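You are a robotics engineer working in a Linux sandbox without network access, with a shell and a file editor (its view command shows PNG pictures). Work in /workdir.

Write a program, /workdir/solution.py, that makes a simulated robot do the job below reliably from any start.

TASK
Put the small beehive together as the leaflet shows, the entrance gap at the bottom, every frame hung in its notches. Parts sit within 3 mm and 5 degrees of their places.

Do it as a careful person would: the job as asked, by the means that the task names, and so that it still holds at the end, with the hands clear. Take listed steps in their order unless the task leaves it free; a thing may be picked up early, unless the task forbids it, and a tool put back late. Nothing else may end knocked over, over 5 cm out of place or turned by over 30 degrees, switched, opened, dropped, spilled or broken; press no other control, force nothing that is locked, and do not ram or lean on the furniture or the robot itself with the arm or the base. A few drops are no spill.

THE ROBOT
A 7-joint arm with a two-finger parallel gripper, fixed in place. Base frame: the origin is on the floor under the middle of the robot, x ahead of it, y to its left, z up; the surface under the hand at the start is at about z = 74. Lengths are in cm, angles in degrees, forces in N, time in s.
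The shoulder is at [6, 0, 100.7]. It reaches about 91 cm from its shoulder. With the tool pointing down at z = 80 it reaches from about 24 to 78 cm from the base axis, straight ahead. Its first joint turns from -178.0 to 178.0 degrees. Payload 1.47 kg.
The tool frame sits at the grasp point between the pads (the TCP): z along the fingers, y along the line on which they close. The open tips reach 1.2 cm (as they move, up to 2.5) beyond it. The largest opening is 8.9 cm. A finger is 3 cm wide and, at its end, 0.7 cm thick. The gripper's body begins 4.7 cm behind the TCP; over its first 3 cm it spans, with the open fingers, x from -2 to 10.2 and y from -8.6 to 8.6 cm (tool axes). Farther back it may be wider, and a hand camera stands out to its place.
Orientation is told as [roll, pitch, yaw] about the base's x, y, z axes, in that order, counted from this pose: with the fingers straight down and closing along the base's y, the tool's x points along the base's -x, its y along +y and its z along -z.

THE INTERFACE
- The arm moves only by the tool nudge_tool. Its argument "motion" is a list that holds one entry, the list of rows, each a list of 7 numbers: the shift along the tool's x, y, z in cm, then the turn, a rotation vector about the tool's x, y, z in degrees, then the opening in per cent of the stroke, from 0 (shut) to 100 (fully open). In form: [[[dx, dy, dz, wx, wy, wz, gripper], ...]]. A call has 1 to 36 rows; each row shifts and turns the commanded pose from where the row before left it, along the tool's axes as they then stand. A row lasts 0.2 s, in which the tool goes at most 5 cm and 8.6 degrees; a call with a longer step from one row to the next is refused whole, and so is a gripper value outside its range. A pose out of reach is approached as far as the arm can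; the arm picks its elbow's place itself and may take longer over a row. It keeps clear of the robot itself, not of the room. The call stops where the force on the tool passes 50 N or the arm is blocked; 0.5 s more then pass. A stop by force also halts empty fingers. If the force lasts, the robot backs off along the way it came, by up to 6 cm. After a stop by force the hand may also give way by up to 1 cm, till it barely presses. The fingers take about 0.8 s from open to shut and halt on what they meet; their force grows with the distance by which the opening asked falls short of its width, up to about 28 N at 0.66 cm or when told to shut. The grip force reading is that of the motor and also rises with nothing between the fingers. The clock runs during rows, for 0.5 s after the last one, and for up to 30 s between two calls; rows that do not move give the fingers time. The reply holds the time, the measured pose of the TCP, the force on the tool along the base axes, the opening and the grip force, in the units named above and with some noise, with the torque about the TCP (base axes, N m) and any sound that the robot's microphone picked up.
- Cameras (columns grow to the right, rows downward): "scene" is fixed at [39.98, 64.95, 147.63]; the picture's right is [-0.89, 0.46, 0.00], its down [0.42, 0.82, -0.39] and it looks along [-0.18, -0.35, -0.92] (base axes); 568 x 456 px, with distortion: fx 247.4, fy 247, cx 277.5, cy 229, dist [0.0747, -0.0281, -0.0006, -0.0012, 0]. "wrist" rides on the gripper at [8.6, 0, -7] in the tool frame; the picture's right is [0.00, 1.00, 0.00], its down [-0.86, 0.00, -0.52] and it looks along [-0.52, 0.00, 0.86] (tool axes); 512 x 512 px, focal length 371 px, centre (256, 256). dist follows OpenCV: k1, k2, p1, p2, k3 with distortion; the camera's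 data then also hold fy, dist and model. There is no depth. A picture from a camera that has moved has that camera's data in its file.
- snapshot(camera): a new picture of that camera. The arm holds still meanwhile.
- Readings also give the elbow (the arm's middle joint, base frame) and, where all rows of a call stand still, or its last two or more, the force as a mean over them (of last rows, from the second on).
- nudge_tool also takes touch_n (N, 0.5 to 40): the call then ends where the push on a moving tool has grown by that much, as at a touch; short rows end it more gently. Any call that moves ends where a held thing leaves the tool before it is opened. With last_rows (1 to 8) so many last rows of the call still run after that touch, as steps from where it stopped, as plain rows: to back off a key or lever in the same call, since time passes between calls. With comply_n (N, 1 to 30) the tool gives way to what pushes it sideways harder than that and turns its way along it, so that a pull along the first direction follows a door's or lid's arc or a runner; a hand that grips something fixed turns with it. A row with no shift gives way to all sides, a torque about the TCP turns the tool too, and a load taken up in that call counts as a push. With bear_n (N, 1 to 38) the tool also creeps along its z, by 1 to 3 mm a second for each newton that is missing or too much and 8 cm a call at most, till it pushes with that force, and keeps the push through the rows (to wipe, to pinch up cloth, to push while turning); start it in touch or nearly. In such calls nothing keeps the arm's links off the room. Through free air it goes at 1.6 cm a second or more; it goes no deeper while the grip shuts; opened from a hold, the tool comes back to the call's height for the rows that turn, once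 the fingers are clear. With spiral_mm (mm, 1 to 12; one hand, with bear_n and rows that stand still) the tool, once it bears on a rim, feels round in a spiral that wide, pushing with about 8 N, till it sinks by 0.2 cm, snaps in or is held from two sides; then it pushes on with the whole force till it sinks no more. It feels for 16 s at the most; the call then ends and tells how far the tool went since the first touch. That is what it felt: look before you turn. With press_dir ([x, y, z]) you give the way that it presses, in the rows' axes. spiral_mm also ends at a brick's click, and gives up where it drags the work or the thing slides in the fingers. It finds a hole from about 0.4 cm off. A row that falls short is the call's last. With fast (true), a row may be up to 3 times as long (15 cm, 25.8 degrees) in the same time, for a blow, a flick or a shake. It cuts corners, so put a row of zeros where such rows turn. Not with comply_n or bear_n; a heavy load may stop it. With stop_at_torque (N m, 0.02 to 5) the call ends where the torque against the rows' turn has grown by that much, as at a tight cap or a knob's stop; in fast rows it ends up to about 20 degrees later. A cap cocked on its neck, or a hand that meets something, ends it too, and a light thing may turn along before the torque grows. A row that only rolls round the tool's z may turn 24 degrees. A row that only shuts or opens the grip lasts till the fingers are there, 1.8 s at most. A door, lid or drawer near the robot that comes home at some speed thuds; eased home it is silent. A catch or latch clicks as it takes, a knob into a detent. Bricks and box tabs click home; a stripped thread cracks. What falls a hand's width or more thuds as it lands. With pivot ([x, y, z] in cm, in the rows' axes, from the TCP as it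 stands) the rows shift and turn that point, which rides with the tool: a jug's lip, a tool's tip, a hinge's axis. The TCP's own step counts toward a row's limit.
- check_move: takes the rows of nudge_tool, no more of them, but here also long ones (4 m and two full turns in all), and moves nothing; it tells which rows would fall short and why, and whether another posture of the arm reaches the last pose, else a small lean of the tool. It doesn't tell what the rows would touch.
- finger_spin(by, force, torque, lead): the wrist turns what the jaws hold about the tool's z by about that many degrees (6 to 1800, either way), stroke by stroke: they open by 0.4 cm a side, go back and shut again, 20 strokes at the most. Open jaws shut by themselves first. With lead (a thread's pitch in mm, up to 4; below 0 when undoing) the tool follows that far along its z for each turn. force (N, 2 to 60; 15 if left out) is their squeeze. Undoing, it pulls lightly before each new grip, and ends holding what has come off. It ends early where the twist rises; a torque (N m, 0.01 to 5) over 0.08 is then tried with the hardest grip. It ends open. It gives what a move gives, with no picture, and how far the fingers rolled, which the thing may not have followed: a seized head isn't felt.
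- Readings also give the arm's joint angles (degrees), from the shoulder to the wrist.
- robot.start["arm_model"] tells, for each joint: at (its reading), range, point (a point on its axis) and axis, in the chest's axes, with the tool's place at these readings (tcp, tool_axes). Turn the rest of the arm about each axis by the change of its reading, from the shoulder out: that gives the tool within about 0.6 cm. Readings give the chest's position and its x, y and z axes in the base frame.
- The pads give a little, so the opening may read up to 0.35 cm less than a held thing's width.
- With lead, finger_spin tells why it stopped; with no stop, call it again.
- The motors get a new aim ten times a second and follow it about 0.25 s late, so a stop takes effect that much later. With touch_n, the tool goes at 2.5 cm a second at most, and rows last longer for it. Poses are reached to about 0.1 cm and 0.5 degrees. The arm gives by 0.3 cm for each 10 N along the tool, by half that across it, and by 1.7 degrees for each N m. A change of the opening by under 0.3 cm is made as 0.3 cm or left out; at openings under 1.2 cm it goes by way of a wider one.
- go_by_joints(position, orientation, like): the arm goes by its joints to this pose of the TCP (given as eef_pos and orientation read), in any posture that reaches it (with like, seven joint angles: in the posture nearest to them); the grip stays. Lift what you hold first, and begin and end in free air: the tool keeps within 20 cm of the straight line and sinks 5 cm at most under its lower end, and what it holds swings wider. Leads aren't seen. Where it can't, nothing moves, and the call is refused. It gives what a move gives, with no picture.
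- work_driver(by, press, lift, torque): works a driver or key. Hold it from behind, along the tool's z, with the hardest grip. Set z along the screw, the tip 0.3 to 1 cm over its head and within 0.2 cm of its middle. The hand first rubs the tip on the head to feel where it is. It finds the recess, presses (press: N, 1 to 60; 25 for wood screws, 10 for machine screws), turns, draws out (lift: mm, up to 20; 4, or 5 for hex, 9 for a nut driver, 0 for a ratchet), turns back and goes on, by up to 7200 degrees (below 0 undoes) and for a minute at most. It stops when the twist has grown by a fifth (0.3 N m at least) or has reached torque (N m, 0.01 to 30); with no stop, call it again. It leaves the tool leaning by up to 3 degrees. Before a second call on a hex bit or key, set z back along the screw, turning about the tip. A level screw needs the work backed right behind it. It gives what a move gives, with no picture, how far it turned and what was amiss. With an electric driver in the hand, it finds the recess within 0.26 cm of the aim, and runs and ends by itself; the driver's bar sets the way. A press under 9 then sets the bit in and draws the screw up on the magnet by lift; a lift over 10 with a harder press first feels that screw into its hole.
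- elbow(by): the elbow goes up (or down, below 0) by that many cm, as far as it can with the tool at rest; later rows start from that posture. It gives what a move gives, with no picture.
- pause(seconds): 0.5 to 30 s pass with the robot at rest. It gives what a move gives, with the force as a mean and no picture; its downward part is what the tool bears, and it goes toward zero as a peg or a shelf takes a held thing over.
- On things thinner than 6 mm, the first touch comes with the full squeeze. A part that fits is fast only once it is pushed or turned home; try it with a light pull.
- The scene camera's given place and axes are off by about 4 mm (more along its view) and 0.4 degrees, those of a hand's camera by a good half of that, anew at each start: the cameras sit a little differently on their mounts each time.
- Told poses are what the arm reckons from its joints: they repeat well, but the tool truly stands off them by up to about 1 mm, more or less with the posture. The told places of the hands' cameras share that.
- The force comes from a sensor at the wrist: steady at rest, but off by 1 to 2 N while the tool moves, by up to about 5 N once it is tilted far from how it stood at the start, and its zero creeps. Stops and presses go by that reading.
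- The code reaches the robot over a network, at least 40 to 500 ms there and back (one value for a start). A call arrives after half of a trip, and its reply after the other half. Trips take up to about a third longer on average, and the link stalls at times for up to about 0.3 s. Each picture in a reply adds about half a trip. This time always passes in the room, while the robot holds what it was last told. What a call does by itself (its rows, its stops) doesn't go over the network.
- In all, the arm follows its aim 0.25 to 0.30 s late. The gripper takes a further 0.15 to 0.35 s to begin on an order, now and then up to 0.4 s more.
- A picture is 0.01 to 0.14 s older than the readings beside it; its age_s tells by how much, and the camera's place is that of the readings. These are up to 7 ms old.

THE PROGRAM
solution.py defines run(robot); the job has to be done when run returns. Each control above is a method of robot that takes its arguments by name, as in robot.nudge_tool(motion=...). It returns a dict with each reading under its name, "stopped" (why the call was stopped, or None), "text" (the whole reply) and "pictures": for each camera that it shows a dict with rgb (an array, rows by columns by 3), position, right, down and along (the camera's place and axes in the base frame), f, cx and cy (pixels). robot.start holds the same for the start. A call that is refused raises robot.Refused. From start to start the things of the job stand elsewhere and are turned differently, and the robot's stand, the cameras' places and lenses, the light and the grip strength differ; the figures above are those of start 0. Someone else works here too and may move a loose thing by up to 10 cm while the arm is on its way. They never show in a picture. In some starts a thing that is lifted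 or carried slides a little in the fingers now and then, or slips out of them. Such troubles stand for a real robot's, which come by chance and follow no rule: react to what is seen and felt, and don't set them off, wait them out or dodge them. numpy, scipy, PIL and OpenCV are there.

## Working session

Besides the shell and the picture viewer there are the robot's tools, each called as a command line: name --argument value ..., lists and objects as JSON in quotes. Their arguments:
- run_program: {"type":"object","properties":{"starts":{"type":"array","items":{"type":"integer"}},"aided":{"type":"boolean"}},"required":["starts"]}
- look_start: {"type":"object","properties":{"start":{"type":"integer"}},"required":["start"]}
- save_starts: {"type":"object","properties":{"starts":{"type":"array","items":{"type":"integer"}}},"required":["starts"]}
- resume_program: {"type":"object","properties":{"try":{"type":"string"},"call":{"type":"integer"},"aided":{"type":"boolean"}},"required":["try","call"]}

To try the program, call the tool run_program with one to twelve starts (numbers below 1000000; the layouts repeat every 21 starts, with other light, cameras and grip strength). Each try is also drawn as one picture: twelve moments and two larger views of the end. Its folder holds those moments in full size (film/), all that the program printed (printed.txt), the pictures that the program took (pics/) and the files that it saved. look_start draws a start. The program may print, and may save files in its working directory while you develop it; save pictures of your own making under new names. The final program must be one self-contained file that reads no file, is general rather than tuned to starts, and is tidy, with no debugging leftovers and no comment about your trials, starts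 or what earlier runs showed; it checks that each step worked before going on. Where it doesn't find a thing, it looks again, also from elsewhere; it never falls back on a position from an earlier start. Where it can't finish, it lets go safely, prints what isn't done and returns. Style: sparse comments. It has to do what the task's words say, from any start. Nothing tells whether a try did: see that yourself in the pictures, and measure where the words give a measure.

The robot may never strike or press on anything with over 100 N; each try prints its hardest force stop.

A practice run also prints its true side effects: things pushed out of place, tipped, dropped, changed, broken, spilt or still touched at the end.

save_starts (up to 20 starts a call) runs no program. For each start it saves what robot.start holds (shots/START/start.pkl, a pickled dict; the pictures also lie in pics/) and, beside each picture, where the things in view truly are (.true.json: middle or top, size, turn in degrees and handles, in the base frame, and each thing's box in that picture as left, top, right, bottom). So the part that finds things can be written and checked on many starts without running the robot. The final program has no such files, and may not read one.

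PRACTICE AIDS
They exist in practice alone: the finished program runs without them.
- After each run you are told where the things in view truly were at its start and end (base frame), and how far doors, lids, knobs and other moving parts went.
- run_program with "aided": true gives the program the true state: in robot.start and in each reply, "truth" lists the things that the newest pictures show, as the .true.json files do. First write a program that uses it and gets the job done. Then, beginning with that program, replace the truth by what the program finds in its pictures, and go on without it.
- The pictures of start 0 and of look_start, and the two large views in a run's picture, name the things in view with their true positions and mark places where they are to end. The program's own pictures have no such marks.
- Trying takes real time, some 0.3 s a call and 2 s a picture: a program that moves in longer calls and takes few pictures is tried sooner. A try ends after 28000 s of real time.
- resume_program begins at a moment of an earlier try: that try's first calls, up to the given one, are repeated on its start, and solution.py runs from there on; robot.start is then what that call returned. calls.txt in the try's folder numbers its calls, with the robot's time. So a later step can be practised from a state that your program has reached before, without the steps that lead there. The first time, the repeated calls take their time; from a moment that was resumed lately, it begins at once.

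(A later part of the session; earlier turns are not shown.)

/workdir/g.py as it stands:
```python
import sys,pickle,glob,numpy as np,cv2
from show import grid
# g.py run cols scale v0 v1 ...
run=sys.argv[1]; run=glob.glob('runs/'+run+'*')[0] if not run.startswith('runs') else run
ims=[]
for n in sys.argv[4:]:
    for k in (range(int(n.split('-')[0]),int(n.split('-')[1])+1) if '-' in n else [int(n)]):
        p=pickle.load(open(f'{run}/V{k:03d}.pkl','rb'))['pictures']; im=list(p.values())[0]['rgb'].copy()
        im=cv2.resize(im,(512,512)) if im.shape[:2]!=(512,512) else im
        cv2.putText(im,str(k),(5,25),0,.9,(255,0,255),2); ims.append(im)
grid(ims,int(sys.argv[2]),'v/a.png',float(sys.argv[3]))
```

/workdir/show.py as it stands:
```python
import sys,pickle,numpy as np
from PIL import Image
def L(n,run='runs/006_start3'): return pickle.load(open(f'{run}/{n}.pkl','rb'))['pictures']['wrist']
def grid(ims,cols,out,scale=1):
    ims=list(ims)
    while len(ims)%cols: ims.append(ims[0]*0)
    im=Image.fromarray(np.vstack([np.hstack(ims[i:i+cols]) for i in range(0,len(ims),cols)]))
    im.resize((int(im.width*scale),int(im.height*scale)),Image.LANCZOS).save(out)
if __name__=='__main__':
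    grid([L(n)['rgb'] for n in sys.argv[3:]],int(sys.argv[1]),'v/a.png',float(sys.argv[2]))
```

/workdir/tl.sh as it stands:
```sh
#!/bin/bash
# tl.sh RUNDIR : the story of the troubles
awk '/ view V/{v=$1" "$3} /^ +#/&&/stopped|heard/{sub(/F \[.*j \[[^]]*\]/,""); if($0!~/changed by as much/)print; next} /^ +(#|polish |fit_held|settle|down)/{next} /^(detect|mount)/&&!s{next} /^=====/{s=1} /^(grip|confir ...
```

View /workdir/runs/028_start17/film.png

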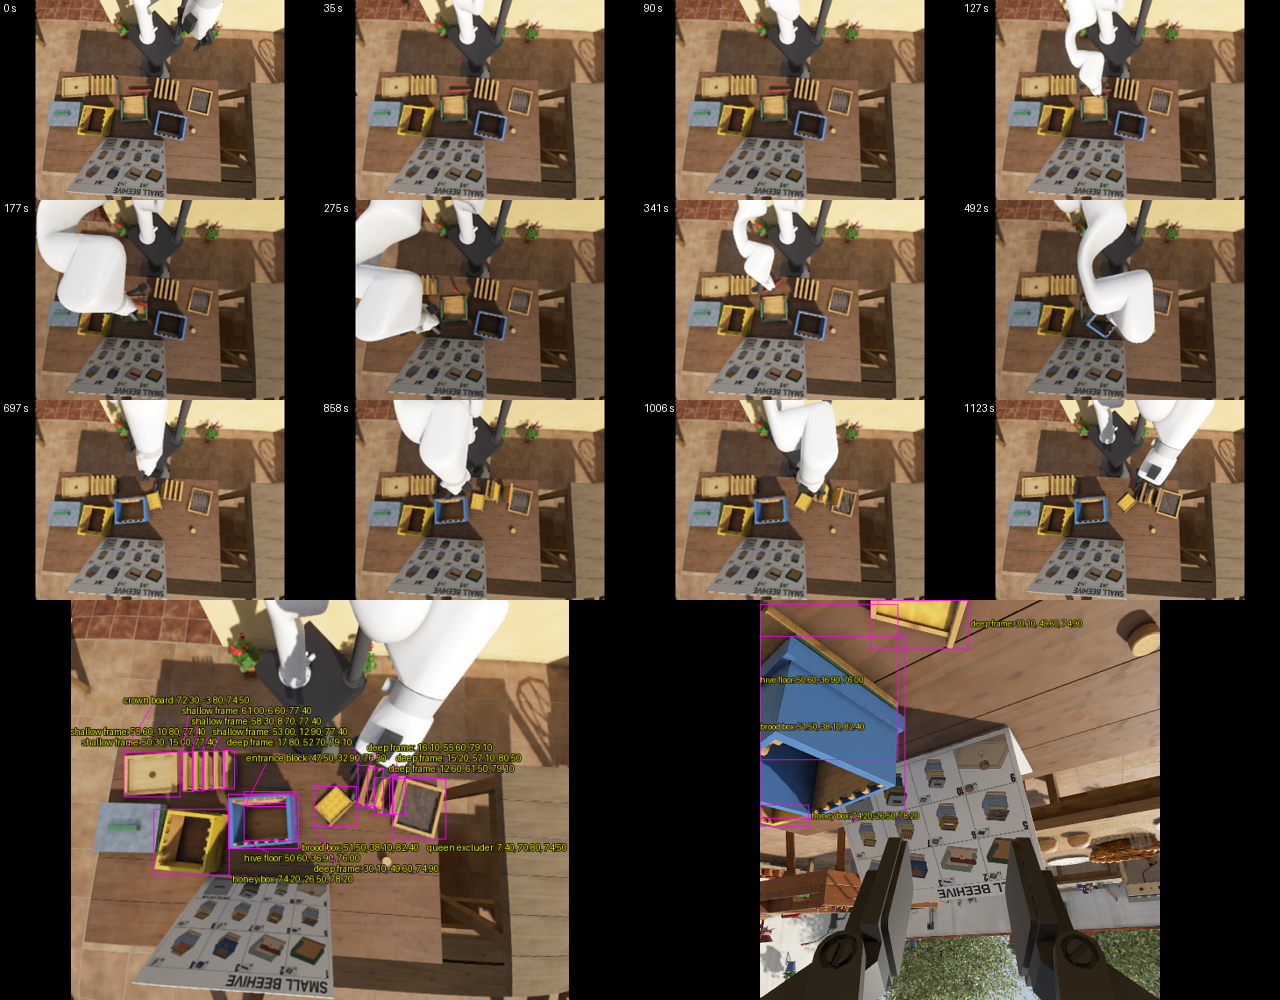

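```bash
cd /workdir && ./tl.sh 028_start15 150; ./tl.sh 028_start19 150
```

```text
[#77 V016] ===== entrance block (0, -6.38, 1.2)
[#88 V018] PRACTICE SLIP
[#88 V018] TROUBLE the way was cut short (practice slip)
[#88 V018] DROPPED entrance block [ 38.7 -13.2  88.2]
[#111 V022] polished entrance block 0.0 0.13/0.13 [ 39.11 -12.95  79.3 ] [ 0.047 -0.022  0.999]
[#111 V022] polished entrance block 6.94 0.83/0.73 [ 41.86 -15.57  77.31] [-0.163  0.98  -0.116]
[#128 V026] ===== entrance block (0, -6.38, 1.2)
[#128 V026] aside entrance block 10 [[1.0, 0.0, 0.0]]
[#128 V026] plan entrance block 20.5 1.05 2.7 [-5.3, 2.4, 1.4, 29.6, -110.4, -110.4] [-31.0, 38.0, 81.0, 260.0, -7.0, 20.0]
[#144 V029] aside entrance block 10 [[0.0, 0.0, 1.0]]
[#144 V029] plan entrance block 14.0 2.0 1.2 [-0.5, 0.0, 3.6, -46.6, 0.0, 173.9] [-39.0, 30.0, 82.0, 99.0, 0.0, -60.0]
[#199 V037] touch [-0.05, -0.0, -0.02, 0.14, -0.02, 0.03] [0.0, 0.0, 1.0] [0.01, 0.04, -0.01]
[#204 V038] check entrance block [0.0, -0.03, -0.01, -0.0, -0.0, 0.02] ok
[#204 V038] ===== brood box (0, 0, 2.8)
[#204 V038] aside shallow frame 10 [[0.0, 0.0, 1.0]]
[#230 V042] TROUBLE the fingers did not get down beside the brood box
[#252 V046] polished brood box 0.0 0.15/0.05 [56.84 10.09 79.61] [0.004 0.008 1.   ]
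[#252 V046] detect brood box 0.72 [61.56 15.26 74.02] 53.7
[#252 V046] ===== brood box (0, 0, 2.8)
   #266 nudge 5 480.5 [50.58, -0.77, 99.68] [0.1, 0.0, -156.6]  ['mean force: [0.04, -0.43, 0.45]', 'heard: thud']
[#263 V048] PRACTICE SLIP
[#263 V048] TROUBLE the way was cut short (practice slip)
[#263 V048] DROPPED brood box [50.6 -0.8 99.7]
[#286 V052] polished brood box 0.0 0.09/0.08 [53.15 -6.99 83.55] [0.01  0.001 1.   ]
[#286 V052] polished brood box 13.49 0.94/0.90 [47.   -6.65 82.16] [-0.084 -0.233  0.969]
[#303 V056] aside brood box 10 [[0.0, 0.0, 1.0]]
[#341 V063] ===== brood box (0, 0, 2.8)
[#366 V068] touch [-0.01, 0.02, 0.01, -0.06, 0.15, -0.1] [0.0, 0.0, -3.1] [0.26, 0.02, 0.01]
[#371 V069] check brood box [0.02, 0.04, -0.0, 0.01, 0.05, -0.12] ok
[#371 V069] ===== deep frame (-6, 0, 4.6)
[#376 V070] measure deep frame sup 0.53 weak 0.54 n 99 col 0.98 [0.03, -0.04, -0.0, -0.0, 0.0, 0.18] [33.66, 14.46, 74.6]
   #385 nudge 5 694.4 [41.79, 7.52, 105.03] [0.1, -0.2, 153.9]  ['mean force: [0.24, 0.02, 0.6]', 'heard: thud, thud']
[#382 V071] PRACTICE SLIP
[#382 V071] TROUBLE the way was cut short (practice slip)
[#382 V071] DROPPED deep frame [ 41.8   7.5 105. ]
[#404 V075] polished deep frame 0.0 0.10/0.10 [41.7   7.61 88.18] [0.03  0.014 0.999]
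[#404 V075] polished deep frame 7.77 0.81/0.85 [57.69 15.27 74.71] [-0.999 -0.001  0.051]
[#404 V075] ===== deep frame (-6, 0, 4.6)
[#408 V076] measure deep frame sup 0.47 weak 0.47 n 100 col 0.95 [0.2, 0.04, -0.0, -0.0, 0.0, -1.29] [33.73, 11.22, 74.6]
[#408 V076] TROUBLE the deep frame is not where it was
[#429 V080] polished deep frame 5.15 0.76/0.77 [33.46 11.02 78.94] [-0.051  0.009  0.999]
[#429 V080] ===== deep frame (-6, 0, 4.6)
[#454 V085] touch [0.15, 0.06, 0.61, -0.07, -0.04, -0.07] [-0.4, -0.1, 1.0] [0.01, 0.01, 0.0]
[#454 V085] tap 0.03 
[#454 V085] ===== deep frame (-3, 0, 4.6)
[#463 V086] measure deep frame sup 0.37 weak 0.33 n 100 col 0.18 [0.05, -0.15, -0.0, 0.0, 0.0, -1.75] [34.45, 0.93, 74.61]
[#463 V086] TROUBLE the deep frame is not where it was
[#483 V090] polished deep frame 0.0 0.13/0.02 [34.28  0.72 78.76] [-0.066  0.049  0.997]
[#483 V090] polished deep frame 9.42 0.90/0.92 [33.82  3.13 79.14] [-0.317  0.002  0.948]
[#499 V094] ===== deep frame (-3, 0, 4.6)
[#510 V096] PRACTICE SLIP
[#510 V096] TROUBLE the way was cut short (practice slip)
[#510 V096] DROPPED deep frame [ 46.2 -11.4 105. ]
[#533 V100] polished deep frame 0.0 0.15/0.09 [ 45.63 -11.55  92.61] [-0.006 -0.042  0.999]
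[#533 V100] polished deep frame 6.36 0.81/0.80 [ 47.07 -16.35  88.86] [ 0.091 -0.601  0.794]
[#550 V104] ===== deep frame (-3, 0, 4.6)
[#573 V109] touch [-0.01, 0.06, 0.07, 0.19, -0.11, -0.29] [-0.1, 0.0, 1.2] [-0.01, 0.01, 0.01]
[#573 V109] tap 0.02 
[#573 V109] cpu 185
[#78 V016] ===== entrance block (0, -6.38, 1.2)
   #91 nudge 5 173.7 [38.72, 30.47, 99.89] [0.1, 0.1, -100.6]  ['mean force: [-0.04, 0.06, -0.2]', 'heard: thud']
[#88 V018] PRACTICE SLIP
[#88 V018] TROUBLE the way was cut short (practice slip)
[#88 V018] DROPPED entrance block [38.7 30.5 99.9]
[#111 V022] polished entrance block 0.0 0.14/0.14 [38.71 30.54 76.53] [-0.051 -0.006  0.999]
[#111 V022] polished entrance block 6.67 0.83/0.62 [38.81 30.08 75.77] [-0. -1.  0.]
[#128 V026] ===== entrance block (0, -6.38, 1.2)
[#128 V026] aside entrance block 10 [[-1.0, 0.0, 0.0]]
[#128 V026] plan entrance block 17.6 2 2.7 [-5.3, -1.5, 1.4, -29.6, -110.4, 110.4] [40.0, 40.0, 77.0, 203.0, -0.0, 30.0]
[#144 V029] aside entrance block 4 [[0.0, 0.0, 1.0]]
[#144 V029] plan entrance block 26.8 2.0 1.2 [-2.5, 0.0, 3.6, 0.0, -30.0, 0.0] [44.0, 40.0, 84.0, 83.0, -0.0, 60.0]
[#195 V037] touch [-0.05, 0.03, -0.03, 0.19, 0.03, -0.14] [-0.2, 0.1, -0.1] [-0.02, -0.01, -0.01]
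[#200 V038] check entrance block [0.0, 0.04, -0.01, -0.0, 0.0, -0.07] ok
[#200 V038] ===== brood box (0, 0, 2.8)
[#200 V038] aside shallow frame 2 [[0.0, 0.0, 1.0]]
[#231 V043] PRACTICE SLIP
[#231 V043] TROUBLE the way was cut short (practice slip)
[#231 V043] DROPPED brood box [40.2 39.2 93.4]
[#254 V047] polished brood box 0.0 0.24/0.20 [45.85 43.33 83.16] [-0.012  0.001  1.   ]
[#254 V047] polished brood box 13.72 0.94/0.93 [46.3  43.42 82.54] [ 0.169 -0.18   0.969]
[#271 V051] aside brood box 10 [[0.0, 0.0, 1.0]]
[#310 V058] ===== brood box (0, 0, 2.8)
[#334 V063] touch [0.06, 0.03, -0.01, 0.07, -0.17, 0.12] [-0.2, 0.3, -3.0] [-0.28, 0.18, -0.02]
[#339 V064] check brood box [-0.02, 0.06, -0.02, 0.02, 0.02, 0.15] ok
[#339 V064] ===== deep frame (-6, 0, 4.6)
   #353 nudge 5 729.3 [25.14, 46.33, 104.79] [0.0, 0.0, -136.9]  ['mean force: [0.06, 0.13, -0.41]', 'heard: thud, thud']
[#350 V066] PRACTICE SLIP
[#350 V066] TROUBLE the way was cut short (practice slip)
[#350 V066] DROPPED deep frame [ 25.1  46.3 104.8]
[#375 V070] polished deep frame 0.0 0.10/0.04 [25.26 46.11 88.2 ] [-0.057  0.044  0.997]
[#375 V070] detect deep frame 1.36 [21.81 39.61 74.61] 138.8
[#375 V070] detect deep frame 1.3 [19.22 41.77 74.61] 138.9
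[#375 V070] polished deep frame 5.52 0.77/0.73 [44.86 58.52 74.67] [-0.999 -0.002  0.037]
[#375 V070] ===== deep frame (-6, 0, 4.6)
[#398 V075] touch [0.01, 0.02, 0.71, 0.0, -0.23, -0.0] [0.2, -0.2, -0.2] [-0.04, 0.03, 0.0]
[#398 V075] tap 0.01 
[#398 V075] ===== deep frame (-3, 0, 4.6)
[#414 V077] PRACTICE SLIP
[#414 V077] TROUBLE the way was cut short (practice slip)
[#414 V077] DROPPED deep frame [ 41.5  39.1 105. ]
[#437 V081] polished deep frame 0.0 0.22/0.09 [41.54 39.   92.59] [-0.006 -0.073  0.997]
[#437 V081] polished deep frame 2.51 0.78/0.34 [46.89 36.37 82.09] [-0.507  0.619  0.599]
[#454 V085] ===== deep frame (-3, 0, 4.6)
[#454 V085] aside deep frame 0 []
[#454 V085] TROUBLE there was no room to take the deep frame
[#479 V089] polished deep frame 0.0 0.31/0.28 [47.28 33.99 82.26] [-0.51   0.629  0.587]
[#479 V089] polished deep frame 0.83 0.52/0.49 [47.7  36.58 78.7 ] [ 0.944  0.308 -0.114]
[#496 V093] ===== deep frame (-3, 0, 4.6)
[#522 V098] touch [-0.04, -0.08, 1.19, -0.28, -0.07, 0.1] [0.5, 0.3, 1.4] [-0.01, -0.08, -0.03]
[#530 V100] touch [-0.08, -0.09, 1.15, -0.46, 0.1, 0.02] [0.7, 0.1, 1.7] [0.06, -0.15, -0.03]
[#539 V102] touch [-0.02, 0.09, 1.16, -0.38, 0.02, -0.14] [0.9, -0.1, 2.1] [0.01, -0.2, -0.06]
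[#546 V104] touch [-0.08, -0.21, 1.15, -0.4, 0.03, -0.13] [0.4, 0.3, 1.3] [0.0, -0.09, -0.02]
[#553 V106] touch [0.07, -0.05, 1.19, -0.54, 0.27, -0.18] [1.2, -0.4, 2.0] [-0.04, -0.19, -0.08]
[#562 V108] touch [-0.2, -0.03, 1.09, -0.2, 0.16, -0.38] [1.3, -0.5, 2.2] [-0.06, -0.22, -0.09]
[#562 V108] TROUBLE the deep frame does not go down
[#591 V113] ===== deep frame (-3, 0, 4.6)
[#619 V119] touch [-0.03, -0.14, 1.3, -0.28, 0.04, -0.18] [0.8, 0.2, 2.1] [0.04, -0.17, -0.05]
[#626 V121] touch [-0.01, -0.07, 0.03, 0.02, -0.02, -0.21] [-0.3, 0.0, 0.4] [0.0, -0.05, -0.02]
[#626 V121] tap 0.0 
[#626 V121] cpu 157
```

```bash
cd /workdir && python g.py runs/028_start16 4 0.6 19-22
```

```text
(no output)
```

View /workdir/v/a.png

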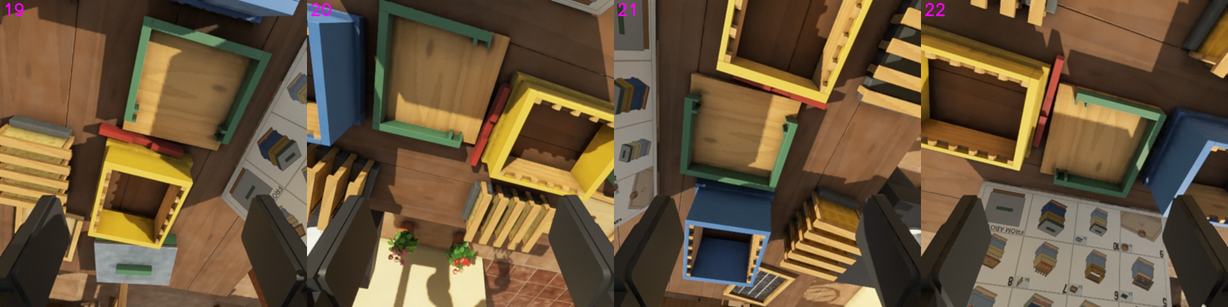

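```bash
cd /workdir && wc -l src/* && cat build.sh mkdev.sh mkslip.sh
```

```text
   81 src/10_geom.py
  109 src/20_shapes.py
  265 src/30_fit.py
  130 src/40_find.py
  159 src/45_stray.py
  168 src/50_arm.py
  314 src/60_plan.py
  656 src/70_job.py
   12 src/90_run.py
 1894 total
#!/bin/bash
cd /workdir; cat src/[1-8]*.py > core.py; cat src/[1-9]*.py > full.py
#!/bin/bash
# mkdev.sh [X.py] : dev build with the recorder
cd /workdir; ./build.sh; if [ -n "$1" ]; then cat core.py "$@" dev/rec.py > solution.py; else cat full.py dev/rec.py > solution.py; fi
#!/bin/bash
# mkslip.sh "{(kind, nth carry): fraction of the way}" [last kind to build] : dev build with practice drops
cd /workdir; ./build.sh; { cat full.py; echo "SLIPS = $1"; [ -n "$2" ] && echo "STEPS_ALL = list(STEPS); _left = Builder.steps_left; Builder.steps_left = lambda self: [s for s in _left(self) if STEPS.index(s) <= $2]"; cat dev/slip.py dev/rec.py; } > solution.py
```

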